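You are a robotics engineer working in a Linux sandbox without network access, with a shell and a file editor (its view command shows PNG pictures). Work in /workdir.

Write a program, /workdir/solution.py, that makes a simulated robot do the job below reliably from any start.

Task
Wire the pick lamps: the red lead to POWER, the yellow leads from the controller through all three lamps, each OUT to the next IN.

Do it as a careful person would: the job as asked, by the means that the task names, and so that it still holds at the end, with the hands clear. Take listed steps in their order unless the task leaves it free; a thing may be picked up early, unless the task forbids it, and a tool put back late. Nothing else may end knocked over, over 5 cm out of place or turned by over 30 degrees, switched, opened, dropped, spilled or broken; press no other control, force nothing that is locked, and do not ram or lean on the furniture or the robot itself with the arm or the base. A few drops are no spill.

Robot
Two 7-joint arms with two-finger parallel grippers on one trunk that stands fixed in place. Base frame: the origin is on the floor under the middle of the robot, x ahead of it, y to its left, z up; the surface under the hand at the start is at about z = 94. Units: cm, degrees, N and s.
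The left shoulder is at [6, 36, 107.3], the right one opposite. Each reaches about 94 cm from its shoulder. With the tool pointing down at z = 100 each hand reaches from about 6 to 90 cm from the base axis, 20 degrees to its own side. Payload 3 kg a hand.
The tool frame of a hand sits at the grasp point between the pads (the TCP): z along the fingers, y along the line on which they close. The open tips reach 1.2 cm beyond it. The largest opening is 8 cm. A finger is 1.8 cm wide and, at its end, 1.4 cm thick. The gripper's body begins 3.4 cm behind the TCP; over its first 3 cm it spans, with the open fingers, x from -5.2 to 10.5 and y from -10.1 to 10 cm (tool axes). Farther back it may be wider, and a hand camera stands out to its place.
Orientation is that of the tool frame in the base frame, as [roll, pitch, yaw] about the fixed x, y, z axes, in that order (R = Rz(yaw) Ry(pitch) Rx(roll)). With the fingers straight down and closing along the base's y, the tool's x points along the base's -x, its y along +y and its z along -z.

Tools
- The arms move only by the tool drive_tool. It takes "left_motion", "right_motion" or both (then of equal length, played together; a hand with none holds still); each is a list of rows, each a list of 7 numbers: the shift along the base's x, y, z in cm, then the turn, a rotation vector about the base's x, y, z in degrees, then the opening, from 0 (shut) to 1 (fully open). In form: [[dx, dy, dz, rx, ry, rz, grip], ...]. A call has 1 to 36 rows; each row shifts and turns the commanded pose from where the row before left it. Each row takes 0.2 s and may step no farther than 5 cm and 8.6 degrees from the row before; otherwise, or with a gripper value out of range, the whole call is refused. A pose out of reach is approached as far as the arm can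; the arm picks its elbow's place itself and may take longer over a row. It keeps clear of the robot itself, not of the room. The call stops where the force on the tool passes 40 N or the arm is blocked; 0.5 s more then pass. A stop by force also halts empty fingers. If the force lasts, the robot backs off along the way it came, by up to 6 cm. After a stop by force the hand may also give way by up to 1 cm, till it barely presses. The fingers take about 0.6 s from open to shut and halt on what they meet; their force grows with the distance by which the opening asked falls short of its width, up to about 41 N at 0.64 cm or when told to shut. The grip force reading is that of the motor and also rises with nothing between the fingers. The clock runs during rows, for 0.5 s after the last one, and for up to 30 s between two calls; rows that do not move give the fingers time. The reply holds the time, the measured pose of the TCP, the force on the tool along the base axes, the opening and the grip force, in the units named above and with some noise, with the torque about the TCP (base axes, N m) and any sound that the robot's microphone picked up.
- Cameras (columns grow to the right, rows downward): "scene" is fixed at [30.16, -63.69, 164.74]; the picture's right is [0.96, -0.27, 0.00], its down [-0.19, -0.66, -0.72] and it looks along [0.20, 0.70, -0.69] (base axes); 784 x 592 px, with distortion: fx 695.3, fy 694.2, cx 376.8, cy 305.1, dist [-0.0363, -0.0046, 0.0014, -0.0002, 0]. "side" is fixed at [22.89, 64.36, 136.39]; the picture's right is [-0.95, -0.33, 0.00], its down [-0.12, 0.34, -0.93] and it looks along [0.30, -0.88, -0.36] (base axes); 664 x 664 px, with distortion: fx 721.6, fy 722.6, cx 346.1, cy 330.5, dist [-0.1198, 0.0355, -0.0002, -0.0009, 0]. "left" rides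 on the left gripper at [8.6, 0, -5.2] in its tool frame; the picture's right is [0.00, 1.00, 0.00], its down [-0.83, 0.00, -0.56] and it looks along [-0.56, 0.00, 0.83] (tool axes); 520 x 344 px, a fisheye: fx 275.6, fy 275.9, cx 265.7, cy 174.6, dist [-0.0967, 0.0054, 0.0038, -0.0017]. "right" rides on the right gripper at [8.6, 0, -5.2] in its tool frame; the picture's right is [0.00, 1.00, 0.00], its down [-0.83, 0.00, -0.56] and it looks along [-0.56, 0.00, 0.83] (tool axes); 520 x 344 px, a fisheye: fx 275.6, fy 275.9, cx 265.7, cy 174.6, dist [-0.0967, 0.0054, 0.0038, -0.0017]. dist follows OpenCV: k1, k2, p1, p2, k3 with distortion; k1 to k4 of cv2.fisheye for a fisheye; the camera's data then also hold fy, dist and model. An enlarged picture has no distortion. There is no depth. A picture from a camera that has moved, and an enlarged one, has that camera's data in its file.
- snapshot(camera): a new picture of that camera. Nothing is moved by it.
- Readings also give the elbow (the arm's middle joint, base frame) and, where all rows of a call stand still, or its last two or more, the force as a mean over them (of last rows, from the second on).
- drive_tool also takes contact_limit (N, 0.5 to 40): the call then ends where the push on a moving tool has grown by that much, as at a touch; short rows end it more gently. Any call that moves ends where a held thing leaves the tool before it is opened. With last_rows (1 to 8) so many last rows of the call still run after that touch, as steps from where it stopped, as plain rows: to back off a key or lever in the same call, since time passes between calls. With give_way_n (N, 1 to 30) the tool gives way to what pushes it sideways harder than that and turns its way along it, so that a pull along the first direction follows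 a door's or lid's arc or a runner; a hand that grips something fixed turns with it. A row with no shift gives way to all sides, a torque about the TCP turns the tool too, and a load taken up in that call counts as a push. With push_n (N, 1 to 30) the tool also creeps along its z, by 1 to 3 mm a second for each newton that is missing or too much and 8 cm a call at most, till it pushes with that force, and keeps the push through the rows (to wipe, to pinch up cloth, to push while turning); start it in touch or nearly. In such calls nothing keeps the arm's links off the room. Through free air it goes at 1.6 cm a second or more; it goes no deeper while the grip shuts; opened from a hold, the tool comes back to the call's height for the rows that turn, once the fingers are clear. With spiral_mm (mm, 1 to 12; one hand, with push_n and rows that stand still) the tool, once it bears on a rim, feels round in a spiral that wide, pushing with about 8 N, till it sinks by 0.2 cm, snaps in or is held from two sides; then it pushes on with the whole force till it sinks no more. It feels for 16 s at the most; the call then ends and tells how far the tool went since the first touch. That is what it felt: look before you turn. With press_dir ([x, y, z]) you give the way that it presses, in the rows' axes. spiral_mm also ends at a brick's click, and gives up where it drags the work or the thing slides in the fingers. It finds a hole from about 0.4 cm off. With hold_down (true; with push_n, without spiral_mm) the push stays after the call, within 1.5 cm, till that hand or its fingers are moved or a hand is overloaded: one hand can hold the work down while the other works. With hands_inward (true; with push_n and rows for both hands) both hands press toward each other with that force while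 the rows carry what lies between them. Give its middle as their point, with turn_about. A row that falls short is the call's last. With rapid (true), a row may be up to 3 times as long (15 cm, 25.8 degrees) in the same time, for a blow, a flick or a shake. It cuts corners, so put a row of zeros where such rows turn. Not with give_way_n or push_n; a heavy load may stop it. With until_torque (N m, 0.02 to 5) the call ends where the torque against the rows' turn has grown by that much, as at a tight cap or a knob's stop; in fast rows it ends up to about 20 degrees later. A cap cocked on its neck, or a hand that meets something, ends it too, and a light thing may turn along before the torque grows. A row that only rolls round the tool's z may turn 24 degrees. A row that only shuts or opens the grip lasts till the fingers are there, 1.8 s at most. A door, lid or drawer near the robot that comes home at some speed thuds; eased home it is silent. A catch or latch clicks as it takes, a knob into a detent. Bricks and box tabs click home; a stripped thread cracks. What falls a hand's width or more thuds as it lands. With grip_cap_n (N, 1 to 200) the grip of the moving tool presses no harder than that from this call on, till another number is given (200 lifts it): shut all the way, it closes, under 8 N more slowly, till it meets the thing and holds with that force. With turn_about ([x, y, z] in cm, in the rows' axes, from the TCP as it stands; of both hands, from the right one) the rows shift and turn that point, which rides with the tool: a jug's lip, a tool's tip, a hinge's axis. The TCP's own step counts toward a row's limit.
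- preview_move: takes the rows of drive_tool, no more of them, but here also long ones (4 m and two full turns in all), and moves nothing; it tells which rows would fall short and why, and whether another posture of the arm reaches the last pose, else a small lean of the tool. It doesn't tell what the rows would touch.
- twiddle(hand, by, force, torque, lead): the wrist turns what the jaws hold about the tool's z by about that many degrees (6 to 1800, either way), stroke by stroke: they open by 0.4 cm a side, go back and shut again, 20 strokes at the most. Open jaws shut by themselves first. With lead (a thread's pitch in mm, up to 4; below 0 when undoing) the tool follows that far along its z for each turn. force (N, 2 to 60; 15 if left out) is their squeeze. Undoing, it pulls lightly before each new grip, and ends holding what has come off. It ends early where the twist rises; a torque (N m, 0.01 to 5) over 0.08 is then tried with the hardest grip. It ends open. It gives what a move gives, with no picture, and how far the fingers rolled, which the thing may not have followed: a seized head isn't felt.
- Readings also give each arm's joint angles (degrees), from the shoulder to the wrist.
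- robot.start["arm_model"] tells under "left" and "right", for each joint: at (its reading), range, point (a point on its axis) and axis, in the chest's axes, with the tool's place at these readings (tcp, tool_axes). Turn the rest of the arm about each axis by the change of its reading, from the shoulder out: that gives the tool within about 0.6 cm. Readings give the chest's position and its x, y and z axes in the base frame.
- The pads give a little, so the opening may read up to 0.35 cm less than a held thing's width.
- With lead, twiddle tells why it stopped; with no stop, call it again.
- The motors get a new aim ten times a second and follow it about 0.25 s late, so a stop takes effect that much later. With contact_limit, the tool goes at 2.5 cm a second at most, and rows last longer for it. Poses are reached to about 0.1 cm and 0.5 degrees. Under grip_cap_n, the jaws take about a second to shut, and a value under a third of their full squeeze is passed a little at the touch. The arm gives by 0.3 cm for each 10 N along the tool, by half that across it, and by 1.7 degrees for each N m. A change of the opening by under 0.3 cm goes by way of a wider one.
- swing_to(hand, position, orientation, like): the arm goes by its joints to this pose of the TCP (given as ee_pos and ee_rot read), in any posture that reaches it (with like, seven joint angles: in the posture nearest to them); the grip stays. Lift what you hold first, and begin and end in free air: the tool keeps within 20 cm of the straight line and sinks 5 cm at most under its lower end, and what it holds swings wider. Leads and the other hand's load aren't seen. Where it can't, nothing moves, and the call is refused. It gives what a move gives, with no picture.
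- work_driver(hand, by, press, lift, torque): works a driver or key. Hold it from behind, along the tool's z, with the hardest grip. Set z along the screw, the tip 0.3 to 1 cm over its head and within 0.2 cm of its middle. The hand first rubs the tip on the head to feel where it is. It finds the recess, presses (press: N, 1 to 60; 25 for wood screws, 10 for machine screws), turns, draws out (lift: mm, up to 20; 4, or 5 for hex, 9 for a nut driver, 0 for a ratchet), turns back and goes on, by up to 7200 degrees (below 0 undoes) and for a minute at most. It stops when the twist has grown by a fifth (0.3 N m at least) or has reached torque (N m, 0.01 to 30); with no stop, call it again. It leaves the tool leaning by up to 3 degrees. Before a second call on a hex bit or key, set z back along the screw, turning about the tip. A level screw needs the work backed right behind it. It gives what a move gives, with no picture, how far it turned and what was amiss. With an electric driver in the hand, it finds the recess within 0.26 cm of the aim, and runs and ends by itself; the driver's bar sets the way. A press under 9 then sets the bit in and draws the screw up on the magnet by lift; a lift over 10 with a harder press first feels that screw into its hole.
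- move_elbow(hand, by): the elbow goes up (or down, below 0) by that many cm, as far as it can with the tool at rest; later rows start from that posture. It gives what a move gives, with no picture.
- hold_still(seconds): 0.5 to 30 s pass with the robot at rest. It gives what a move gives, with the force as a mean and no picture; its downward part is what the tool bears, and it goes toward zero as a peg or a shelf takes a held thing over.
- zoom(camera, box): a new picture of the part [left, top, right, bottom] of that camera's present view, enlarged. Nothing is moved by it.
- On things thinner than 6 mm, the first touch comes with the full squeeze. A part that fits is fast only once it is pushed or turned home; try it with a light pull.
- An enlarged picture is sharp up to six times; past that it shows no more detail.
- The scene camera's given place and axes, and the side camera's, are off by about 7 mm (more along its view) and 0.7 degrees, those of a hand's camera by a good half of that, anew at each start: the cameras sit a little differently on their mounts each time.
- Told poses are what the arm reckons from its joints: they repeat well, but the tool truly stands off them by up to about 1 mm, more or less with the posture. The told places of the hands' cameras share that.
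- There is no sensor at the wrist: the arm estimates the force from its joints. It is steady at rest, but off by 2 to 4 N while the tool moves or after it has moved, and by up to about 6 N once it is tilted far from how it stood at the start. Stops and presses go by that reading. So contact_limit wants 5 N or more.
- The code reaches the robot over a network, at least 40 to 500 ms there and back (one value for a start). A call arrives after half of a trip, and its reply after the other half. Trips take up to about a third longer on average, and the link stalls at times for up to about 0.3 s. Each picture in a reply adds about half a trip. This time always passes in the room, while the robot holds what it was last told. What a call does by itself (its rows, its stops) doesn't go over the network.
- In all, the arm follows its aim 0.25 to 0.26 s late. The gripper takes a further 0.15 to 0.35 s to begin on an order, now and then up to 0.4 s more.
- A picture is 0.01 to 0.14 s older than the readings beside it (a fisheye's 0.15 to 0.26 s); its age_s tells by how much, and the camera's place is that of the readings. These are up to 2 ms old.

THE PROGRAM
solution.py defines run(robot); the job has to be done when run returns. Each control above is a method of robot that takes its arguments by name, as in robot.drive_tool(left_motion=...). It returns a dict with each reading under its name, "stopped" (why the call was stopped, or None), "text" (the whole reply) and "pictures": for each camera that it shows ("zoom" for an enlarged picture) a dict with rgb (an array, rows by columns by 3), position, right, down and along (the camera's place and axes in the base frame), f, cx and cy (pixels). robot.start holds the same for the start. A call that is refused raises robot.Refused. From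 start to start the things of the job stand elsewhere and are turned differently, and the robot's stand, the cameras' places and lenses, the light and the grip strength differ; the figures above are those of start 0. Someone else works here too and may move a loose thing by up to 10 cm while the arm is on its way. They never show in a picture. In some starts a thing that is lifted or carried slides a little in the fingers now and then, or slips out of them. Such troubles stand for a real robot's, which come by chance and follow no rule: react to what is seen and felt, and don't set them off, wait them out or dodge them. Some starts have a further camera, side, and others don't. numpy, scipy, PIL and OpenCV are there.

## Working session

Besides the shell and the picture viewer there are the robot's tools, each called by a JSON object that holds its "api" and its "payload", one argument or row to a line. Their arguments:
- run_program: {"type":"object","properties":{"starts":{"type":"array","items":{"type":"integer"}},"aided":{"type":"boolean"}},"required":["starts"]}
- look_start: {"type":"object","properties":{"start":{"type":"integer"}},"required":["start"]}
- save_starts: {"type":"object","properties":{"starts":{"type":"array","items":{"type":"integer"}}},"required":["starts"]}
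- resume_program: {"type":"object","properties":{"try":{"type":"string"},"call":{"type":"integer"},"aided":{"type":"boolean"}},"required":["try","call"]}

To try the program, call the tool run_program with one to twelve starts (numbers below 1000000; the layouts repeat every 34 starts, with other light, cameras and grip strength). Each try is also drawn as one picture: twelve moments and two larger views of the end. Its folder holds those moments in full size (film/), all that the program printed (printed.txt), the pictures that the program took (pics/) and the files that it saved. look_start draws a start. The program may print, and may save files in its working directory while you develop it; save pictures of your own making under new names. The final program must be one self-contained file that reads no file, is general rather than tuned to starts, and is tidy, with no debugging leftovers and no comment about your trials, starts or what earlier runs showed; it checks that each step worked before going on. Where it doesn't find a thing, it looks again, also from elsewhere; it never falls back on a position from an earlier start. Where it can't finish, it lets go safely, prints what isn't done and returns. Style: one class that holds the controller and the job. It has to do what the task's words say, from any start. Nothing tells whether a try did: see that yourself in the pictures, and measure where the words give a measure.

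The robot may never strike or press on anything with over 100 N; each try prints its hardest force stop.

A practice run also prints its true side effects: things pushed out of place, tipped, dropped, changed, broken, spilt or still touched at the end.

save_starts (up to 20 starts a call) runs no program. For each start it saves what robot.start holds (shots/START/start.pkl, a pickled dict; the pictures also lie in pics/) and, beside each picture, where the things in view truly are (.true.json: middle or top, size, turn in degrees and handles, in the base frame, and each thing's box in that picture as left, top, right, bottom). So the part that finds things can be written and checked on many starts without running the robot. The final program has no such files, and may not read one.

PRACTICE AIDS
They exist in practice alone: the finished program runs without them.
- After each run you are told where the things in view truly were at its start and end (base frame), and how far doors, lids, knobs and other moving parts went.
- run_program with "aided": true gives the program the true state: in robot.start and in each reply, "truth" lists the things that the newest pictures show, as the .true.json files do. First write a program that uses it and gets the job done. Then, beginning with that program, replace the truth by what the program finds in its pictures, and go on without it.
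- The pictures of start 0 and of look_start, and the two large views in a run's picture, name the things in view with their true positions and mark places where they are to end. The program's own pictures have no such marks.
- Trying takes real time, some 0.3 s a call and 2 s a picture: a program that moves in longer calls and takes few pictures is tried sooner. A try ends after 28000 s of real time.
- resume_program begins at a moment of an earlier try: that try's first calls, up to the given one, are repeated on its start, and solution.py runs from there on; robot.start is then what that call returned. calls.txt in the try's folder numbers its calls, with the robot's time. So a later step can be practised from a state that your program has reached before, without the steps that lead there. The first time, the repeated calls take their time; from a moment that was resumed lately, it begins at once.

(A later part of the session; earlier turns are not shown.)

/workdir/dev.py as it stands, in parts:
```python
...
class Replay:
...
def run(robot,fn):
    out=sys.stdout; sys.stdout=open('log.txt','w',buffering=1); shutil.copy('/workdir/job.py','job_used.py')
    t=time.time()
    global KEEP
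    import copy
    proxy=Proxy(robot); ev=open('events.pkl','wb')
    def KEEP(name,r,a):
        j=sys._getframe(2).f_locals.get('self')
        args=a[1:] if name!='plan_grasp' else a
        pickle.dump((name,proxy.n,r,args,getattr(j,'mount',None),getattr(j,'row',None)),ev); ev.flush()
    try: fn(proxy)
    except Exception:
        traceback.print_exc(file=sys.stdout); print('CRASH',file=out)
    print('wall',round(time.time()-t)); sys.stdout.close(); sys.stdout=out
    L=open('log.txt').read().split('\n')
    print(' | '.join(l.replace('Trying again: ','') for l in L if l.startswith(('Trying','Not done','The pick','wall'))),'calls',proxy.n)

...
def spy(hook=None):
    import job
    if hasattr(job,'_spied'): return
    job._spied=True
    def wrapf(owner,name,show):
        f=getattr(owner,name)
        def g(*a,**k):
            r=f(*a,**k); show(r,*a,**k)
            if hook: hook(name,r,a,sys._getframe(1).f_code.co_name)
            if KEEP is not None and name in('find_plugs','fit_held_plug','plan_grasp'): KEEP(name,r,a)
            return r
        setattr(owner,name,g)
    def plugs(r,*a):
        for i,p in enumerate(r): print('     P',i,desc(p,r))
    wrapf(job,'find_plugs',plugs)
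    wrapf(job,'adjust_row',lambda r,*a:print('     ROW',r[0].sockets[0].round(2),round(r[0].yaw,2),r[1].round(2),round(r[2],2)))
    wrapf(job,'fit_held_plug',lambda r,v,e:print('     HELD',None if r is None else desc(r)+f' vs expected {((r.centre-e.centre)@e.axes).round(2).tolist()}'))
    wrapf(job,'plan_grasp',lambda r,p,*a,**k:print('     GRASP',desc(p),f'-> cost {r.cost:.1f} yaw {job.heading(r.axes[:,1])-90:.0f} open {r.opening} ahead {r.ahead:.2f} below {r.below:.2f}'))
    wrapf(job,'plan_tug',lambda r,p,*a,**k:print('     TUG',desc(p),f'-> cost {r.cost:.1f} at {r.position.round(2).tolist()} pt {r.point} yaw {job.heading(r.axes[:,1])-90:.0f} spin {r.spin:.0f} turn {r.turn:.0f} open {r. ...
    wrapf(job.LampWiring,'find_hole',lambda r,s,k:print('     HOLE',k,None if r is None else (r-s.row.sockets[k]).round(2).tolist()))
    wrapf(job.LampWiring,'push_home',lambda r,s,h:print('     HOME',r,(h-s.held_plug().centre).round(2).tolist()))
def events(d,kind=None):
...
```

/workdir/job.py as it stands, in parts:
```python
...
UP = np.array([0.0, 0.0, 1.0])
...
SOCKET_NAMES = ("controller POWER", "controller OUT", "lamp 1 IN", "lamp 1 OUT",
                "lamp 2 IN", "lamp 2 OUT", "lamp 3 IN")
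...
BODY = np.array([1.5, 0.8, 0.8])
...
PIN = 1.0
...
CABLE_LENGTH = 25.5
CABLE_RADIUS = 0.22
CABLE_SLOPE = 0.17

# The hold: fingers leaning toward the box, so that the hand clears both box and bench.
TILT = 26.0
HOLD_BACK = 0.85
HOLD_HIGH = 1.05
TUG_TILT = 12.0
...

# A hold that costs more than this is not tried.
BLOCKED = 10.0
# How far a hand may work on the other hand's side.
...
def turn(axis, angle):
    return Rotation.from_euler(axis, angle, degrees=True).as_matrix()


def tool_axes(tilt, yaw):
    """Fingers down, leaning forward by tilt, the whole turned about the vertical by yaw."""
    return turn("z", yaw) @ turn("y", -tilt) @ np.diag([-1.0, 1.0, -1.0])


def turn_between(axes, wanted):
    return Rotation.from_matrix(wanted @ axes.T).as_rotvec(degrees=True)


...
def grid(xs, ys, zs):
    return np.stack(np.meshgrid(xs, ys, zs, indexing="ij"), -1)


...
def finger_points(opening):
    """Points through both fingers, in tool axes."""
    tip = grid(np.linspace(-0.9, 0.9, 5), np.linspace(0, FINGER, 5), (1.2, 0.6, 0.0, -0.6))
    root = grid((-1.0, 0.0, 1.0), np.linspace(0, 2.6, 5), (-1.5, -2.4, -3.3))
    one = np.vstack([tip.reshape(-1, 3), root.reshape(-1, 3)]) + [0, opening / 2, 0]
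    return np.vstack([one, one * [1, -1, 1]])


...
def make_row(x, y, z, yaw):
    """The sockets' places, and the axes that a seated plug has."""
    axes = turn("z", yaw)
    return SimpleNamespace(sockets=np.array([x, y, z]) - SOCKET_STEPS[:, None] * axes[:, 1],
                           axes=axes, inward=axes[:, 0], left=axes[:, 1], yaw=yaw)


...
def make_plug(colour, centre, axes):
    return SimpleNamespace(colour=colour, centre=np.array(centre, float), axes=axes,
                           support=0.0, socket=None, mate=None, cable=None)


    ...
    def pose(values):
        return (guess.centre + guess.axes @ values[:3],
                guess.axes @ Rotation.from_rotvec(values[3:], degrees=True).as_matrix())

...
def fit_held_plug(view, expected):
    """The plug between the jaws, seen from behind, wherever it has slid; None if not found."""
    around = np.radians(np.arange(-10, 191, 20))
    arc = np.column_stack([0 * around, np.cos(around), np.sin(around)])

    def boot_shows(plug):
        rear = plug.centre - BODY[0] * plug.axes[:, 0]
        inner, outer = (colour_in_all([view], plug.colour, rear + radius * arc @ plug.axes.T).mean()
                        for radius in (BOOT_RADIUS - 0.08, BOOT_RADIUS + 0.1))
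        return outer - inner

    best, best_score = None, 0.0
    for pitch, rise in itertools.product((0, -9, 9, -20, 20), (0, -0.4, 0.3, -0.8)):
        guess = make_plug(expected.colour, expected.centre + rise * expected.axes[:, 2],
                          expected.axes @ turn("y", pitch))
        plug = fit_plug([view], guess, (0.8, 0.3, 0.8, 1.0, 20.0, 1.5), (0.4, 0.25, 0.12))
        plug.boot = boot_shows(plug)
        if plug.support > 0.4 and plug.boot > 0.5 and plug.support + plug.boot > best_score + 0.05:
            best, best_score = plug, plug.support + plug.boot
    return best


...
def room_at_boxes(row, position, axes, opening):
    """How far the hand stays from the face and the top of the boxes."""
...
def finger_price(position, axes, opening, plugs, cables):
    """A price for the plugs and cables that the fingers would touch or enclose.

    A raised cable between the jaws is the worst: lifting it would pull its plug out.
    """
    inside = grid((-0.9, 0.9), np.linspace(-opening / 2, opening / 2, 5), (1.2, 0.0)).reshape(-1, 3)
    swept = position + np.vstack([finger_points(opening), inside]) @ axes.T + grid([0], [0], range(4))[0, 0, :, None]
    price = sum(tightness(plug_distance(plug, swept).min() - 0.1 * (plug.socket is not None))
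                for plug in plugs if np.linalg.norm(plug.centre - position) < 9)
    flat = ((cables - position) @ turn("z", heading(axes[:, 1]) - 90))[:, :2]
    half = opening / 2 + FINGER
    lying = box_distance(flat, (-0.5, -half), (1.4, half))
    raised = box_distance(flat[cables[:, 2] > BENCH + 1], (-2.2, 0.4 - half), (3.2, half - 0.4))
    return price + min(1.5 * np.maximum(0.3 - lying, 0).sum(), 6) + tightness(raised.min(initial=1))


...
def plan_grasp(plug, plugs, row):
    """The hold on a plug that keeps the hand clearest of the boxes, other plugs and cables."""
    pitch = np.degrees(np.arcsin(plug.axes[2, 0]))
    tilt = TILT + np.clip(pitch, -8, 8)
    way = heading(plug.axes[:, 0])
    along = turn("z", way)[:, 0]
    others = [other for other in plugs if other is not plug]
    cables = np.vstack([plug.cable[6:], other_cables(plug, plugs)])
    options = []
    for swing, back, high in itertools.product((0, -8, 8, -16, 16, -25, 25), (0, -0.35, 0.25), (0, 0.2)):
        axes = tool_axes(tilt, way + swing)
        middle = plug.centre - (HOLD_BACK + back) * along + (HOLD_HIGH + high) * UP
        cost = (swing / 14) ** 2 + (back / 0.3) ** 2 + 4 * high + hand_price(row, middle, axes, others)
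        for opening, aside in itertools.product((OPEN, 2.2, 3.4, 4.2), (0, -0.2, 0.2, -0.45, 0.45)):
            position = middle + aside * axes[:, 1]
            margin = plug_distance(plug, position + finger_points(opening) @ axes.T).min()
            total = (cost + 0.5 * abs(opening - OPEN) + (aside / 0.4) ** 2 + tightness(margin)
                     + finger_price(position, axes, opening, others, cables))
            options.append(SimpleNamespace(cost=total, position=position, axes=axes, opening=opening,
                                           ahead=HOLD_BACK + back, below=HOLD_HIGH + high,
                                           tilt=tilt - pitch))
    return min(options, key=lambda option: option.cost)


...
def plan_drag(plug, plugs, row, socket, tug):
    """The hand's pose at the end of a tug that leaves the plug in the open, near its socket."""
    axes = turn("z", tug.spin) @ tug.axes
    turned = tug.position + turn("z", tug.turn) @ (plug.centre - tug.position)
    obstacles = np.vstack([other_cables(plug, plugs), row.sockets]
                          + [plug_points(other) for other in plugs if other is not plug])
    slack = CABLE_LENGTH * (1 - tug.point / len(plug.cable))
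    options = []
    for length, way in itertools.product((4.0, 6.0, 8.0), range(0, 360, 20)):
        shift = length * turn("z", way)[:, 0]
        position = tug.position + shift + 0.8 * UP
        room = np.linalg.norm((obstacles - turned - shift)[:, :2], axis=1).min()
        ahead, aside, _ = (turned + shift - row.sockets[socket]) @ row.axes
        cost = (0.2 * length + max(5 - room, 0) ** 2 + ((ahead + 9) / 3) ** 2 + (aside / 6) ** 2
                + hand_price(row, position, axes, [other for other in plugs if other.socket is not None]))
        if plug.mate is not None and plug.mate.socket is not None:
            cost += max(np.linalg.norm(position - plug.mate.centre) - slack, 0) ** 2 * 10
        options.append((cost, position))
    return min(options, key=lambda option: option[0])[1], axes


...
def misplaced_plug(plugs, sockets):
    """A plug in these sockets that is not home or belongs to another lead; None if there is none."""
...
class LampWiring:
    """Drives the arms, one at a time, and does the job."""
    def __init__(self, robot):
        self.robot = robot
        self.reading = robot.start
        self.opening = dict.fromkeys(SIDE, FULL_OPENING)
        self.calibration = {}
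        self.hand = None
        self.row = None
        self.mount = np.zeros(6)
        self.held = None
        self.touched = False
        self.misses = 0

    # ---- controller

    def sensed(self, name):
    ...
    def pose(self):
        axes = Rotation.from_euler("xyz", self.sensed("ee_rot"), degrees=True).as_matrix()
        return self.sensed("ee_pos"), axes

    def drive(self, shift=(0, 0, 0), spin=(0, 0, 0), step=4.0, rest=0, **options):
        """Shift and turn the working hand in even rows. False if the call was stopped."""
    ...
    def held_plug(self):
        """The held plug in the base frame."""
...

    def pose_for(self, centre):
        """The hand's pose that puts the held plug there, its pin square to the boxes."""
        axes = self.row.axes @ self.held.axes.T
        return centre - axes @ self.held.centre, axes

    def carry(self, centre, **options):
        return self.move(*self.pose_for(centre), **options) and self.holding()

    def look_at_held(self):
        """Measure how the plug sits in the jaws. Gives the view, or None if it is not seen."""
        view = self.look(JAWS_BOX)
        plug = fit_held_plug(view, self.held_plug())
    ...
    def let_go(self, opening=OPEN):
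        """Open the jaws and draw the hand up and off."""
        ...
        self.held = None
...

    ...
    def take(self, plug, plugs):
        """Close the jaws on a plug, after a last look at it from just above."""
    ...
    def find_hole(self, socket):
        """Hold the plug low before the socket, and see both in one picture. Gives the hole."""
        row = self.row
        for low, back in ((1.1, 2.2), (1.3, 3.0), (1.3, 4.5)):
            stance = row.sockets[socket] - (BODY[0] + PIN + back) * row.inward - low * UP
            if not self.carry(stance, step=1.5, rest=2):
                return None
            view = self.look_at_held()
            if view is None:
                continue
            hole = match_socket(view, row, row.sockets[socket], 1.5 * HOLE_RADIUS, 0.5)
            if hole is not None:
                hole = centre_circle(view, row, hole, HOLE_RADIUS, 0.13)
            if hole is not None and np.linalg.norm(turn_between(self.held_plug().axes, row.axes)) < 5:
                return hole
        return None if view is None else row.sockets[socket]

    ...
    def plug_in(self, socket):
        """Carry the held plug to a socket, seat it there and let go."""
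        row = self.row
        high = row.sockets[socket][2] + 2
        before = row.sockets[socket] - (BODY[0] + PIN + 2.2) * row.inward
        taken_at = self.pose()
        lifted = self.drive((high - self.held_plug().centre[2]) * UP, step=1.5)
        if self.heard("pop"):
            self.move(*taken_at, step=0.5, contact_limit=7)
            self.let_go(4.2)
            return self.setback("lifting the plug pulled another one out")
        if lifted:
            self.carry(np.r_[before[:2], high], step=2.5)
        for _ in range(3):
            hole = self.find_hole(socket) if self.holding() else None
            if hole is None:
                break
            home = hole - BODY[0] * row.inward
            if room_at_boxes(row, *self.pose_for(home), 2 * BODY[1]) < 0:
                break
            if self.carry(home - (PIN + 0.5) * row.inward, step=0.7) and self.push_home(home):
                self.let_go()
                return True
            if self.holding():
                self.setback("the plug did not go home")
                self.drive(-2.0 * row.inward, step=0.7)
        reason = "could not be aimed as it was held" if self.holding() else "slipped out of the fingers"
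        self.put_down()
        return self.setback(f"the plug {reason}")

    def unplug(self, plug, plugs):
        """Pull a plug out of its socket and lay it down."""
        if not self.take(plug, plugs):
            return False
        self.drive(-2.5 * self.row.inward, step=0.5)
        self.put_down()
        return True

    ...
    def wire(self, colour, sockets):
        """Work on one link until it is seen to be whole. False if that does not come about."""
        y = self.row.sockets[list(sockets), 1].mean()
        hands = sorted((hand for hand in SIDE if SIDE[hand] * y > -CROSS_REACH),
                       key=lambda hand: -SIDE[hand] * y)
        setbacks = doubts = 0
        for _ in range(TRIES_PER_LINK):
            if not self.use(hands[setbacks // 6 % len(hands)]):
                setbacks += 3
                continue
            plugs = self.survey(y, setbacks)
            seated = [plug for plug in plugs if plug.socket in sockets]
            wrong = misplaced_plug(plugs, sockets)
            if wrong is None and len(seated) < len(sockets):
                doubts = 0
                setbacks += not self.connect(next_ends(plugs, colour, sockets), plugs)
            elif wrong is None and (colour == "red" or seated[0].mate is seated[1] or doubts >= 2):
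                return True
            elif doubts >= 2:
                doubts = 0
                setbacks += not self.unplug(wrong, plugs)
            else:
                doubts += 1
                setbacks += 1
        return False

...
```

```bash
cd /workdir && sed -n '265,280p;298,314p' runs/015_start146/log.txt | cut -c1-220; echo; sed -n '238,335p' runs/015_start393/log.txt | grep -v "snapshot\|zoom" | cut -c1-200
```

```text
#152 plug_in r d[0.0, 0.0, 4.87] -> [55.78, -26.35, 100.68] [-179.9, 23.6, -161.1] F[-0.1, -3.0, -0.5] op 1.54 t285.7
#153 plug_in r d[2.97, 4.45, -0.03] -> [58.7, -21.92, 100.69] [179.9, 26.3, 179.8] F[0.2, -2.4, 0.5] op 1.54 t287.1
#154 find_hole r d[0.05, 0.02, -3.14] -> [58.83, -21.91, 97.48] [179.8, 26.0, -179.9] F[-1.7, -2.7, 2.7] op 1.54 t289.1
#155 look_at_held zoom {'camera': 'right', 'box': [195, 204, 335, 344]}
     HELD y [59.85, -21.89, 96.52] ypr [0.1, -3.3, 0.1] s0.75 boot 1.00 vs expected [0.17, 0.02, 0.09]
     HOLE 5 [0.0, 0.06, -0.03]
#156 plug_in r d[1.51, 0.05, 1.11] -> [60.33, -21.87, 98.55] [180.0, 22.5, 179.7] F[-1.6, -1.9, 0.9] op 1.54 t292.1 cpu 1.2
#157 push_home r d[2.71, -0.0, 0.0] {'contact_limit': 16}-> [61.83, -21.82, 98.56] [180.0, 23.0, 179.8] F[-2.5, -1.3, -0.6] op 1.51 t295.9 STOP touch
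#158 push_home r d[1.21, -0.0, 0.0] {'contact_limit': 24}-> [61.9, -21.85, 98.55] [-179.9, 23.4, 180.0] F[-3.6, 0.4, 1.0] op 1.51 t298.0 STOP touch
     TEXT heard: snap
     HOME True [-0.07, -0.01, 0.03]
#159 let_go r d[0.0, 0.0, 0.0] -> [61.91, -21.85, 98.62] [-180.0, 22.8, 179.9] F[-1.6, -1.9, 2.3] op 2.83 t299.6
#160 let_go r d[-0.7, 0.0, 7.0] -> [61.32, -21.88, 105.56] [-180.0, 22.7, 179.9] F[-1.3, -2.2, 0.5] op 2.83 t301.0
#161 survey r d[-10.01, 4.54, 14.44] -> [51.3, -17.28, 120.0] [-179.6, -14.1, -180.0] F[2.2, -2.7, -1.4] op 2.83 t303.2
#162 survey snapshot {'camera': 'right'}
#163 survey r d[-0.01, -16.06, 0.0] -> [51.26, -33.35, 120.03] [179.8, -14.0, 179.9] F[0.4, -2.2, -0.8] op 2.83 t305.8
#171 plug_in r d[0.14, 3.83, -0.08] -> [58.77, -28.77, 100.58] [179.8, 26.4, -179.8] F[-0.1, -3.1, 0.8] op 1.51 t321.3
#172 find_hole r d[-0.02, -0.03, -3.03] -> [58.76, -28.82, 97.63] [-179.8, 26.0, -179.7] F[-0.8, -1.9, 2.4] op 1.51 t323.1
#173 look_at_held zoom {'camera': 'right', 'box': [195, 204, 335, 344]}
     HELD y [59.75, -28.81, 96.71] ypr [0.8, -2.3, -0.1] s0.77 boot 1.00 vs expected [0.14, 0.01, 0.13]
#174 find_hole r d[-0.92, 0.02, -0.37] -> [57.85, -28.79, 97.27] [-179.9, 23.5, 178.9] F[0.1, -1.3, 0.6] op 1.51 t325.5
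#175 look_at_held zoom {'camera': 'right', 'box': [195, 204, 335, 344]}
     HELD y [58.88, -28.81, 96.31] ypr [-0.3, -0.1, 0.2] s0.77 boot 1.00 vs expected [0.08, -0.0, -0.0]
     HOLE 6 [0.0, 0.05, 0.01]
#176 plug_in r d[2.42, 0.06, 1.3] -> [60.25, -28.8, 98.49] [-179.8, 23.5, 179.3] F[-0.5, -1.4, 0.1] op 1.51 t328.1
#177 push_home r d[2.72, -0.0, 0.0] {'contact_limit': 16}-> [61.91, -28.74, 98.49] [-179.8, 24.0, 179.6] F[-3.5, -1.5, 1.1] op 1.51 t332.0 STOP touch
     TEXT heard: snap
     HOME True [-0.15, -0.01, 0.07]
#178 let_go r d[0.0, 0.0, 0.0] -> [61.91, -28.73, 98.54] [-179.8, 23.5, 179.6] F[-1.9, -1.7, 1.9] op 2.83 t333.3
#179 let_go r d[-0.7, 0.0, 7.0] -> [61.22, -28.79, 105.46] [-179.9, 23.3, 179.6] F[-1.0, -1.1, 0.8] op 2.83 t334.7
#180 survey r d[-9.93, -4.55, 14.54] -> [51.22, -33.29, 120.13] [-179.8, -13.9, -179.9] F[-0.4, -1.2, -1.1] op 2.83 t336.9
#181 survey snapshot {'camera': 'right'}
#182 survey r d[0.09, 15.95, -0.13] -> [51.29, -17.31, 120.01] [-179.6, -13.9, 179.5] F[0.8, -1.3, -2.0] op 2.83 t339.3

#133 plug_in r d[11.85, -10.9, 0.03] -> [63.77, -18.68, 100.64] [-180.0, 26.2, 179.7] F[-0.5, -1.6, -2.7] op 1.51 t224.9
#134 find_hole r d[-0.01, -0.04, -3.09] -> [63.77, -18.72, 97.57] [-179.9, 26.2, 179.7] F[-2.4, -1.7, -0.1] op 1.51 t226.5
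     HELD y [65.06, -18.72, 96.5] ypr [-0.5, -2.6, -0.0] s0.76 boot 1.00 vs expected [0.44, 0.01, -0.02]
     HOLE 6 [-0.0, -0.0, 0.0]
#136 plug_in r d[1.29, -0.01, 1.16] -> [64.99, -18.76, 98.74] [-179.9, 23.3, -179.8] F[-1.9, -1.4, -1.0] op 1.51 t229.0 cpu 1.2
#137 push_home r d[2.78, -0.01, 0.0] {'contact_limit': 16}-> [66.93, -18.73, 98.72] [-179.9, 23.4, -179.8] F[-2.0, -2.2, 0.0] op 1.51 t232.9 STOP touch
     TEXT heard: snap
     HOME True [-0.36, -0.01, 0.01]
#138 let_go r d[0.0, 0.0, 0.0] -> [66.93, -18.73, 98.72] [-179.9, 23.4, -179.8] F[-1.5, -1.9, 0.9] op 2.82 t234.1
#139 let_go r d[-0.7, 0.0, 7.0] -> [66.32, -18.75, 105.69] [180.0, 23.3, -179.9] F[-0.5, -1.9, -1.5] op 2.82 t235.3
#140 survey r d[-10.03, -4.5, 14.31] -> [56.21, -23.26, 120.08] [179.9, -14.2, -179.8] F[1.1, -0.4, -1.6] op 2.82 t237.2
#142 survey r d[0.12, 16.01, -0.08] -> [56.33, -7.24, 119.98] [-179.7, -13.8, 179.6] F[0.4, -0.6, -1.6] op 2.82 t239.6
     P 0 r [67.75, 21.27, 97.6] ypr [0.2, 0.2, -0.2] s0.89 sock 0 gap 0.15
     P 1 y [67.87, 14.86, 97.59] ypr [0.1, 0.5, -0.1] s0.88 sock 1 gap 0.01 mate 2 $6.5
     P 2 y [67.84, 7.93, 97.59] ypr [0.6, 0.5, 0.1] s0.88 sock 2 gap 0.03 mate 1 $6.5
     P 3 y [67.79, 1.49, 97.58] ypr [0.4, 0.2, 0.2] s0.85 sock 3 gap 0.06 mate 4 $4.7
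     P 4 y [67.77, -5.47, 97.59] ypr [-0.0, 0.2, -0.2] s0.89 sock 4 gap 0.07 mate 3 $4.7
     P 5 y [67.77, -18.81, 97.59] ypr [0.6, -0.0, 0.1] s0.80 sock 6 gap 0.03 mate 6 $1.9
     P 6 y [57.95, -2.29, 94.84] ypr [59.2, 0.2, -4.8] s0.87 mate 5 $1.9
     GRASP y [57.95, -2.29, 94.84] ypr [59.2, 0.2, -4.8] s0.87 -> cost 100.9 yaw 59 open 2.8 ahead 0.50 below 1.05
     TUG y [57.95, -2.29, 94.84] ypr [59.2, 0.2, -4.8] s0.87 -> cost 3.0 at [54.16, -8.88, 95.46] pt 10 yaw 42 spin -39 turn -59 open 2.4
#144 draw_out r d[-2.17, -1.64, -18.02] -> [54.18, -8.92, 101.98] [180.0, 11.9, -138.3] F[0.9, -1.9, 0.3] op 2.42 t245.4 cpu 3.7
#145 close_on r d[-0.02, 0.04, -3.02] -> [54.12, -8.8, 98.97] [-179.9, 12.1, -138.3] F[0.1, -1.2, -0.4] op 2.42 t246.5
#146 close_on r d[0.04, -0.08, -3.51] {'contact_limit': 8}-> [54.13, -8.86, 95.43] [-179.9, 12.1, -138.3] F[-0.6, 0.1, -0.9] op 2.42 t248.7
#147 close_on r d[0.0, 0.0, 0.0] -> [54.15, -8.91, 95.44] [-179.9, 12.1, -138.3] F[-0.9, -0.8, -0.5] op 0.33 t250.0
#148 draw_out r d[-1.99, -3.43, 0.82] {'contact_limit': 7}-> [52.2, -12.36, 96.19] [179.7, 11.8, -177.8] F[0.9, -0.4, -0.5] op 0.33 t252.5
#149 let_go r d[0.0, 0.0, 0.0] -> [52.18, -12.34, 96.2] [179.7, 11.8, -177.8] F[-0.3, -1.8, -1.2] op 2.43 t253.8
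#150 let_go r d[-0.7, 0.0, 7.0] -> [51.51, -12.29, 103.18] [179.7, 11.9, -177.7] F[0.5, -0.6, -1.9] op 2.42 t255.0
#151 survey r d[4.82, 5.04, 16.82] -> [56.33, -7.28, 120.03] [-179.6, -14.0, 179.3] F[0.0, -0.1, -1.4] op 2.43 t257.0
#153 survey r d[-0.04, -15.97, -0.03] -> [56.26, -23.22, 119.98] [179.8, -14.0, -179.9] F[1.5, 0.6, -1.6] op 2.43 t258.9
     P 0 r [67.79, 21.26, 97.6] ypr [0.4, 0.2, -0.1] s0.89 sock 0 gap 0.11
     P 1 y [67.87, 14.85, 97.61] ypr [0.3, 0.4, -0.1] s0.88 sock 1 gap 0.01 mate 2 $5.5
     P 2 y [67.85, 7.92, 97.6] ypr [0.2, 0.5, 0.1] s0.88 sock 2 gap 0.02 mate 1 $5.5
     P 3 y [67.79, 1.46, 97.59] ypr [1.5, 0.4, 0.6] s0.86 sock 3 gap 0.07 mate 4 $4.9
     P 4 y [67.7, -5.49, 97.59] ypr [1.4, 0.0, 0.4] s0.87 sock 4 gap 0.13 mate 3 $4.9
     P 5 y [67.41, -18.72, 97.59] ypr [-0.4, 0.1, 0.3] s0.77 sock 6 gap 0.40 mate 6 $2.8
     P 6 y [57.11, -5.98, 95.17] ypr [54.2, -2.6, -5.0] s0.78 mate 5 $2.8
     GRASP y [57.11, -5.98, 95.17] ypr [54.2, -2.6, -5.0] s0.78 -> cost 952.3 yaw 38 open 2.2 ahead 1.10 below 1.25
     TUG y [57.11, -5.98, 95.17] ypr [54.2, -2.6, -5.0] s0.78 -> cost 0.8 at [54.83, -9.14, 95.67] pt 2 yaw 53 spin -54 turn -54 open 2.4
#155 draw_out r d[-1.43, 14.08, -17.81] -> [54.82, -9.22, 102.15] [179.8, 11.9, -126.6] F[0.0, -1.9, 0.6] op 2.43 t264.4 cpu 3.2
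#156 close_on r d[0.01, 0.08, -2.98] -> [54.82, -9.06, 99.11] [179.9, 12.0, -126.6] F[-0.5, -2.3, 0.3] op 2.43 t265.4
#157 close_on r d[0.01, -0.08, -3.44] {'contact_limit': 8}-> [54.84, -9.14, 95.67] [179.8, 12.0, -126.7] F[-0.4, -1.0, 0.6] op 2.43 t267.3
#158 close_on r d[0.0, 0.0, 0.0] -> [54.81, -9.16, 95.72] [-179.7, 11.8, -126.6] F[-0.9, -1.3, 0.7] op 0.32 t268.7
#159 draw_out r d[2.02, -3.45, 0.75] {'contact_limit': 7}-> [56.75, -12.55, 96.44] [180.0, 12.3, 179.2] F[-0.6, -0.9, -2.0] op 0.32 t271.1
#160 let_go r d[0.0, 0.0, 0.0] -> [56.75, -12.55, 96.43] [180.0, 12.3, 179.2] F[-0.3, -0.8, -1.7] op 2.42 t272.5
#161 let_go r d[-0.7, 0.0, 7.0] -> [56.08, -12.54, 103.35] [180.0, 12.3, 179.3] F[-0.2, -1.3, -0.9] op 2.42 t273.7
#162 survey r d[0.25, 5.29, 16.65] -> [56.35, -7.25, 120.04] [180.0, -13.7, 179.8] F[1.0, -0.9, -1.3] op 2.42 t275.7
#164 survey r d[-0.06, -16.0, -0.04] -> [56.31, -23.24, 120.05] [-179.8, -14.1, 179.8] F[0.9, 0.0, -0.7] op 2.42 t277.5
     P 0 r [67.74, 21.21, 97.61] ypr [0.3, 0.1, -0.0] s0.88 sock 0 gap 0.16
     P 1 y [67.87, 14.82, 97.61] ypr [0.1, 0.6, -0.1] s0.89 sock 1 gap 0.01 mate 2 $5.8
     P 2 y [67.83, 7.9, 97.61] ypr [0.3, 0.5, 0.4] s0.88 sock 2 gap 0.04 mate 1 $5.8
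     P 3 y [67.77, 1.45, 97.61] ypr [1.3, 0.3, 0.6] s0.88 sock 3 gap 0.09 mate 4 $4.6
     P 4 y [67.64, -5.52, 97.61] ypr [1.5, 0.1, 0.2] s0.87 sock 4 gap 0.19 mate 3 $4.6
     P 5 y [67.36, -18.71, 97.6] ypr [-0.3, 0.1, 0.7] s0.82 sock 6 gap 0.45 mate 6 $3.1
     P 6 y [61.99, -12.5, 94.84] ypr [4.4, -0.3, -5.0] s0.68 mate 5 $3.1
     GRASP y [61.99, -12.5, 94.84] ypr [4.4, -0.3, -5.0] s0.68 -> cost 0.0 yaw 4 open 2.8 ahead 0.85 below 1.05
     GRASP y [61.99, -12.5, 94.84] ypr [4.4, -0.3, -5.0] s0.68 -> cost 0.0 yaw 4 open 2.8 ahead 0.85 below 1.05
#166 take r d[4.84, 10.67, -17.66] -> [61.16, -12.63, 102.41] [179.9, 26.1, -175.8] F[-0.8, -2.7, -0.4] op 2.81 t283.5 cpu 3.7
     GRASP y [62.05, -12.5, 94.8] ypr [4.1, 0.9, -3.7] s0.68 -> cost 0.0 yaw 4 open 2.8 ahead 0.85 below 1.05
#168 close_on r d[0.04, 0.07, -3.06] -> [61.22, -12.45, 99.34] [-179.9, 25.1, -175.7] F[-1.4, -2.8, -0.5] op 2.81 t285.1
#169 close_on r d[-0.02, -0.11, -3.49] {'contact_limit': 8}-> [61.24, -12.64, 95.81] [-179.9, 25.1, -175.7] F[-1.5, -1.4, 1.6] op 2.81 t287.1
#170 close_on r d[0.0, 0.0, 0.0] -> [61.24, -12.65, 95.81] [-180.0, 25.1, -175.7] F[-1.7, -1.0, 1.4] op 1.53 t288.4
#171 plug_in r d[0.0, 0.0, 4.85] -> [61.21, -12.64, 100.69] [-179.9, 25.1, -175.7] F[-1.2, -1.6, -1.4] op 1.53 t289.8
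#172 plug_in r d[2.56, 0.82, -0.04] -> [63.77, -11.83, 100.57] [179.6, 26.1, 179.7] F[-1.9, -2.3, -2.2] op 1.53 t290.8
#173 find_hole r d[0.0, 0.01, -3.02] -> [63.8, -11.79, 97.55] [-179.9, 26.3, 179.8] F[-1.7, -2.8, 0.5] op 1.53 t292.4
     HELD y [65.05, -11.76, 96.55] ypr [0.2, -2.1, -0.0] s0.64 boot 1.00 vs expected [0.4, 0.04, 0.04]
     HOLE 5 [0.0, 0.03, 0.0]
#175 plug_in r d[1.3, -0.03, 1.1] -> [65.04, -11.85, 98.71] [-179.8, 24.2, 179.4] F[-1.7, -1.8, -0.6] op 1.53 t294.3
#176 push_home r d[2.76, -0.01, 0.0] {'contact_limit': 16}-> [66.95, -11.85, 98.66] [-179.6, 23.8, 179.4] F[-2.6, -0.8, -0.2] op 1.53 t298.3 STOP touch
     TEXT heard: snap
     HOME True [-0.34, 0.04, -0.0]
#177 let_go r d[0.0, 0.0, 0.0] -> [66.95, -11.85, 98.67] [-179.6, 23.9, 179.4] F[-2.0, -0.9, 0.1] op 2.83 t299.5
#178 let_go r d[-0.7, 0.0, 7.0] -> [66.3, -11.89, 105.72] [-179.7, 23.9, 179.4] F[-0.4, -1.7, -0.6] op 2.83 t300.7
#179 survey r d[-9.97, 4.64, 14.28] -> [56.35, -7.25, 119.97] [-180.0, -13.8, 180.0] F[1.0, -1.1, -0.9] op 2.83 t302.9
#181 survey r d[-0.06, -16.0, 0.03] -> [56.3, -23.26, 120.09] [179.6, -14.0, 179.7] F[1.0, -1.6, -0.7] op 2.83 t304.9
     P 0 r [67.81, 21.21, 97.61] ypr [0.0, 0.3, 0.0] s0.88 sock 0 gap 0.09
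     P 1 y [67.92, 14.82, 97.61] ypr [0.4, 0.5, 0.0] s0.90 sock 1 gap -0.03 mate 2 $5.6
     P 2 y [67.87, 7.89, 97.61] ypr [0.3, 0.7, -0.1] s0.88 sock 2 gap -0.01 mate 1 $5.6
     P 3 y [67.81, 1.43, 97.61] ypr [1.5, 0.4, 0.6] s0.88 sock 3 gap 0.04 mate 4 $5.2
     P 4 y [67.72, -5.52, 97.6] ypr [1.2, -0.0, 0.7] s0.86 sock 4 gap 0.11 mate 3 $5.2
     P 5 y [67.74, -11.86, 97.61] ypr [0.1, 0.3, 0.0] s0.75 sock 5 gap 0.08 mate 6 $4.6
     P 6 y [67.42, -18.73, 97.6] ypr [0.0, -0.1, 0.3] s0.82 sock 6 gap 0.38 mate 5 $4.6
#183 park r d[-18.3, -18.74, 3.91] -> [37.96, -41.98, 123.93] [-179.9, 0.0, -179.7] F[1.4, -0.5, -0.8] op 2.83 t309.5 cpu 2.5
#184 survey l d[18.33, -12.76, -3.92] -> [56.4, 29.15, 120.03] [180.0, -14.1, 179.8] F[-0.1, -0.7, 0.2] op 2.83 t311.7
#186 survey l d[-0.05, -15.92, -0.03] -> [56.3, 13.25, 119.99] [180.0, -14.1, 179.7] F[1.9, 0.1, 0.4] op 2.83 t313.6
```

```bash
cd /workdir && cat t16.py | head -50; for d in runs/014_* runs/015_*; do echo -n "$d: "; grep " sock " $d/log.txt | grep " P " | awk '{for(i=1;i<=NF;i++) if($i=="sock"){s=$(i+1); g=$(i+3); n[s]++; a[s]+=g; if(!(s in mx)||g>mx[s])mx[s]=g}} END{for(s=0;s<7;s++) printf "%5.2f/%5.2f ", a[s]/n[s], mx[s]; print ""}'; done
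```

```text
"""plans on recorded surveys"""
from t10 import *
ims=[];lab=[]
for spec in sys.argv[1:]:
    d,*ns=spec.split(':')
    for n,res,views,pics,row in recorded('runs/'+d,ns):
        P=find_plugs(views,row); im=draw(views[0],pics[0]['rgb'],P); v=views[0]
        px=lambda X:tuple(np.round(project(v,X)*2+.5).astype(int).tolist())
        free=min(k for k in range(8) if k not in [p.socket for p in P])
        for p in P:
            if p.socket is None and abs(p.centre[1]-v.origin[1])<30:
                t=time.time(); g=plan_grasp(p,P,row); s=f'{d[4:]} {n} {dev.desc(p)} {g.cost:.1f} {time.time()-t:.1f}s'
                if g.cost>BLOCKED or os.environ.get('T'):
                    t=time.time(); u=plan_tug(p,P,row); e,ax=plan_drag(p,P,row,min(free,6),u)
                    s+=f' | tug {u.cost:.1f} pt {u.point} yaw {heading(u.axes[:,1])-90:.0f} spin {u.spin:.0f} turn {u.turn:.0f} shift {(e-u.position).round(1)} {time.time()-t:.1f}s'
                    cv2.arrowedLine(im,px(u.position-1.2*UP),px(e-2*UP),(0,0,255),2)
                if g.cost>2: print(s)
        ims.append(im[40:560]); lab.append(f'{d} {n}')
mont(ims[:6],2,800,'v/t2.png',lab[:6])
runs/014_start1:  0.12/ 0.19  0.03/ 0.06  0.03/ 0.09  0.02/ 0.06 -0.01/ 0.03 -0.00/ 0.02 -0.02/ 0.04 
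runs/014_start2:  0.21/ 0.30  0.06/ 0.11  0.06/ 0.15  0.07/ 0.12  0.11/ 0.16  0.03/ 0.10  0.02/ 0.10 
runs/014_start3:  0.08/ 0.19  0.01/ 0.09  0.03/ 0.09  0.03/ 0.07  0.02/ 0.07  0.02/ 0.09 -0.02/ 0.08 
runs/014_start4:  0.09/ 0.14  0.03/ 0.08  0.04/ 0.09  0.04/ 0.07  0.03/ 0.08  0.02/ 0.06 -0.01/ 0.07 
runs/014_start5:  0.14/ 0.30  0.08/ 0.16  0.08/ 0.14  0.08/ 0.18 -0.00/ 0.08 -0.04/ 0.05 -0.10/ 0.01 
runs/014_start6:  0.12/ 0.24  0.06/ 0.21  0.06/ 0.17  0.06/ 0.33  0.02/ 0.12 -0.02/ 0.03 -0.00/ 0.14 
runs/015_start111:  0.12/ 0.24  0.05/ 0.10  0.03/ 0.09  0.01/ 0.06 -0.02/ 0.01 -0.02/ 0.08 -0.10/ 0.00 
runs/015_start146:  0.12/ 0.22  0.09/ 0.14  0.09/ 0.13  0.10/ 0.17  0.08/ 0.16  0.26/ 0.33  0.21/ 0.29 
runs/015_start182:  0.20/ 0.28  0.11/ 0.19  0.09/ 0.17  0.07/ 0.11  0.03/ 0.08 -0.02/ 0.07 -0.08/-0.00 
runs/015_start217:  0.11/ 0.16  0.04/ 0.12  0.04/ 0.11  0.01/ 0.09  0.02/ 0.10  0.00/ 0.05 -0.00/ 0.02 
runs/015_start253:  0.04/ 0.09  0.00/ 0.07 -0.00/ 0.04  0.02/ 0.06  0.03/ 0.07  0.15/ 0.18  0.01/ 0.08 
runs/015_start288:  0.10/ 0.14  0.06/ 0.09  0.07/ 0.12  0.07/ 0.09  0.07/ 0.10  0.04/ 0.09 -0.01/ 0.08 
runs/015_start323:  0.13/ 0.30  0.07/ 0.22  0.07/ 0.16  0.08/ 0.19  0.04/ 0.12  0.00/ 0.10 -0.02/ 0.11 
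runs/015_start358:  0.05/ 0.15  0.02/ 0.11  0.02/ 0.08  0.04/ 0.06  0.04/ 0.09  0.04/ 0.09  0.00/ 0.06 
runs/015_start393:  0.13/ 0.20  0.04/ 0.09  0.03/ 0.09  0.06/ 0.14  0.11/ 0.19  0.00/ 0.08  0.33/ 0.45 
runs/015_start41:  0.10/ 0.17  0.03/ 0.09  0.02/ 0.08  0.04/ 0.10  0.02/ 0.11  0.00/ 0.10 -0.06/ 0.07 
runs/015_start428:  0.13/ 0.19  0.07/ 0.12  0.09/ 0.16  0.06/ 0.14  0.05/ 0.09  0.05/ 0.12 -0.03/ 0.05 
runs/015_start76:  0.20/ 0.31  0.11/ 0.20  0.11/ 0.18  0.10/ 0.17  0.09/ 0.18  0.06/ 0.12 -0.01/ 0.08 
```

```bash
cd /workdir && T=1 python3 t16.py 015_start393:143:154 015_start146:53:64 2>&1 | tail; ls v | head -30
```

```text
start393 143 y [57.95, -2.29, 94.84] ypr [59.2, 0.2, -4.8] s0.87 100.9 0.3s | tug 3.0 pt 10 yaw 42 spin -39 turn -59 shift [-2.  -3.5  0.8] 0.3s
start393 154 y [57.11, -5.98, 95.17] ypr [54.2, -2.6, -5.0] s0.78 952.3 0.3s | tug 0.8 pt 2 yaw 53 spin -54 turn -54 shift [ 2.  -3.5  0.8] 0.3s
a.png
b.png
c.png
colours.pkl
d.png
t2.png
t3.png
t4.png
```

View /workdir/v/t2.png

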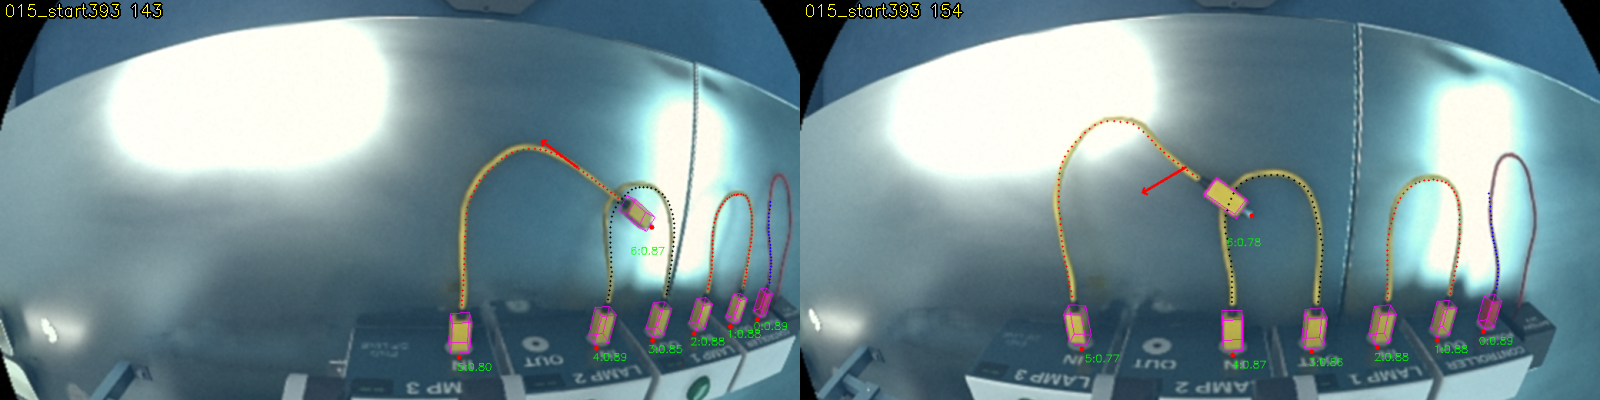

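```bash
cd /workdir && cp job.py job_v2.py && python3 - <<'E'
import re
s=open('job.py').read()
def rep(a,b):
    global s
    assert s.count(a)==1,(s.count(a),a)
    s=s.replace(a,b)
rep("    tilt = TILT + np.clip(pitch, -8, 8)\n","    tilt = TILT + np.clip(pitch, 0, 8)\n")
rep('''    def pose_for(self, centre):
        """The hand's pose that puts the held plug there, its pin square to the boxes."""
        axes = self.row.axes @ self.held.axes.T
        return centre - axes @ self.held.centre, axes
''','''    def pose_for(self, centre):
        """The hand's pose that puts the held plug there, its pin square to the boxes.

        A plug that hangs a little in the jaws is left so, for the hand to keep its lean.
        """
        square = self.row.axes @ self.held.axes.T
        sag = np.clip(TILT - np.degrees(np.arcsin(square[:, 2] @ self.row.inward)), 0, PLAY)
        axes = self.row.axes @ turn("y", -sag) @ self.held.axes.T
        pin = self.held.axes[:, 0] * (BODY[0] + PIN / 2)
        return centre + square @ pin - axes @ (self.held.centre + pin), axes
''')
rep('''            if hole is not None and np.linalg.norm(turn_between(self.held_plug().axes, row.axes)) < 5:
''','''            askew = np.linalg.norm(turn_between(self.pose()[1], self.pose_for(stance)[1]))
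            if hole is not None and askew < 5:
''')
rep('''            if room_at_boxes(row, *self.pose_for(home), 2 * BODY[1]) < 0:
''','''            if room_at_boxes(row, *self.pose_for(home + 0.3 * row.inward), 2 * BODY[1]) < 0.1:
''')
rep('''    slack = CABLE_LENGTH * (1 - tug.point / len(plug.cable))
''','''    slack = CABLE_LENGTH * (1 - tug.point / len(plug.cable)) - U_TURN
''')
rep('''CABLE_SLOPE = 0.17
''','''CABLE_SLOPE = 0.17
# The length of cable that a turn back takes up, and how far a pin may enter out of line.
U_TURN = 6.0
PLAY = 3.0
''')
rep('''    def unplug(self, plug, plugs):
''','''    def press_home(self, plug, plugs):
        """Push in a plug that stands out of its socket."""
        self.allowed_gap[plug.socket] += 0.1
        if not self.take(plug, plugs):
            return False
        self.drive((plug.gap + 0.8) * self.row.inward, step=0.15, contact_limit=18)
        self.let_go()
        return True

    def unplug(self, plug, plugs):
''')
rep('''        self.misses = 0

    # ---- controller''','''        self.misses = 0
        self.allowed_gap = np.full(len(SOCKET_NAMES), HOME_GAP)

    # ---- controller''')
rep('''# A hold that costs more than this is not tried.
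''','''# A plug that seems to stand out farther than this is pressed again.
HOME_GAP = 0.2
# A hold that costs more than this is not tried.
''')
rep('''            wrong = misplaced_plug(plugs, sockets)
            if wrong is None and len(seated) < len(sockets):
''','''            proud = [plug for plug in seated if plug.gap > self.allowed_gap[plug.socket] < 0.45]
            wrong = misplaced_plug(plugs, sockets)
            if proud:
                setbacks += not self.press_home(proud[0], plugs)
            elif wrong is None and len(seated) < len(sockets):
''')
rep('''        plug.boot = boot_shows(plug)
        if plug.support > 0.4 and plug.boot > 0.5 and plug.support + plug.boot > best_score + 0.05:
            best, best_score = plug, plug.support + plug.boot
''','''        boot = boot_shows(plug)
        if plug.support > 0.4 and boot > 0.5 and plug.support + boot > best_score + 0.05:
            best, best_score = plug, plug.support + boot
''')
rep('''    swept = position + np.vstack([finger_points(opening), inside]) @ axes.T + grid([0], [0], range(4))[0, 0, :, None]
''','''    jaws = position + np.vstack([finger_points(opening), inside]) @ axes.T
    swept = jaws + np.arange(4)[:, None, None] * UP
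''')
open('job.py','w').write(s)
E
python3 - <<'E'
import sys; sys.path.insert(0,'/workdir')
import job,numpy as np
from job import *
class R: start={}
j=LampWiring(R); j.row=make_row(64.25,0,97.6,0)
for tilt,pitch,dz,dx in ((26,0,0,.3),(26,-3.3,.1,.15),(26,-6,.1,.15),(26,-9,.1,.2),(26,3,0,.3)):
    ax=tool_axes(tilt,0)
    j.held=make_plug('red',np.array([.85+dx,0,-1.05+dz])@ax,ax.T@turn('y',pitch))
    home=j.row.sockets[0]-1.5*j.row.inward
    p,a=j.pose_for(home)
    print(p.round(2),np.degrees(np.arcsin(a[0,2])).round(1),(p+a@(j.held.centre+2*j.held.axes[:,0])).round(2),round(room_at_boxes(j.row,*j.pose_for(home+.3*j.row.inward),1.6),2))
E
python3 t16.py 015_start393:143:154
```

```text
[61.6   0.   98.65] 26.0 [64.75  0.   97.6 ] 0.37
[61.76  0.   98.45] 25.7 [64.75  0.   97.6 ] 0.1
[61.8  0.  98.5] 23.0 [64.75  0.   97.6 ] -0.05
[61.81  0.   98.55] 20.0 [64.75  0.   97.6 ] -0.19
[61.55  0.   98.59] 29.0 [64.75  0.   97.6 ] 0.6
start393 143 y [57.95, -2.29, 94.84] ypr [59.2, 0.2, -4.8] s0.87 100.9 0.3s | tug 3.0 pt 10 yaw 42 spin -39 turn -59 shift [ 0.7 -3.9  0.8] 0.3s
start393 154 y [57.11, -5.98, 95.17] ypr [54.2, -2.6, -5.0] s0.78 952.3 0.3s | tug 0.8 pt 2 yaw 53 spin -54 turn -54 shift [ 2.  -3.5  0.8] 0.3s
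```

```bash
cd /workdir && sed -i 's/^TILT = 26.0/TILT = 27.0/; s/^HOLD_BACK = 0.85/HOLD_BACK = 0.95/; s/^HOLD_HIGH = 1.05/HOLD_HIGH = 1.1/' job.py && python3 - <<'E'
s=open('/workdir/dev.py').read()
s=s.replace("""print('     HOME',r,(h-s.held_plug().centre).round(2).tolist()))""","""print('     HOME',r,(h-s.held_plug().centre).round(2).tolist(),'room',round(job.room_at_boxes(s.row,*s.pose(),1.6),2)))
    wrapf(job.LampWiring,'press_home',lambda r,s,p,ps:print('Trying PRESS',p.socket,round(p.gap,2),r))
    wrapf(job.LampWiring,'draw_out',lambda r,s,p,ps,k:print('Trying TUG',k,r))
    wrapf(job.LampWiring,'unplug',lambda r,s,p,ps:print('Trying UNPLUG',p.socket,r))""")
s=s.replace("l.replace('Trying again: ','')","l.replace('Trying again: ','').replace('Trying ','')")
open('/workdir/dev.py','w').write(s)
E
python3 -c "import dev,job; dev.spy()"
```

```text
(no output)
```

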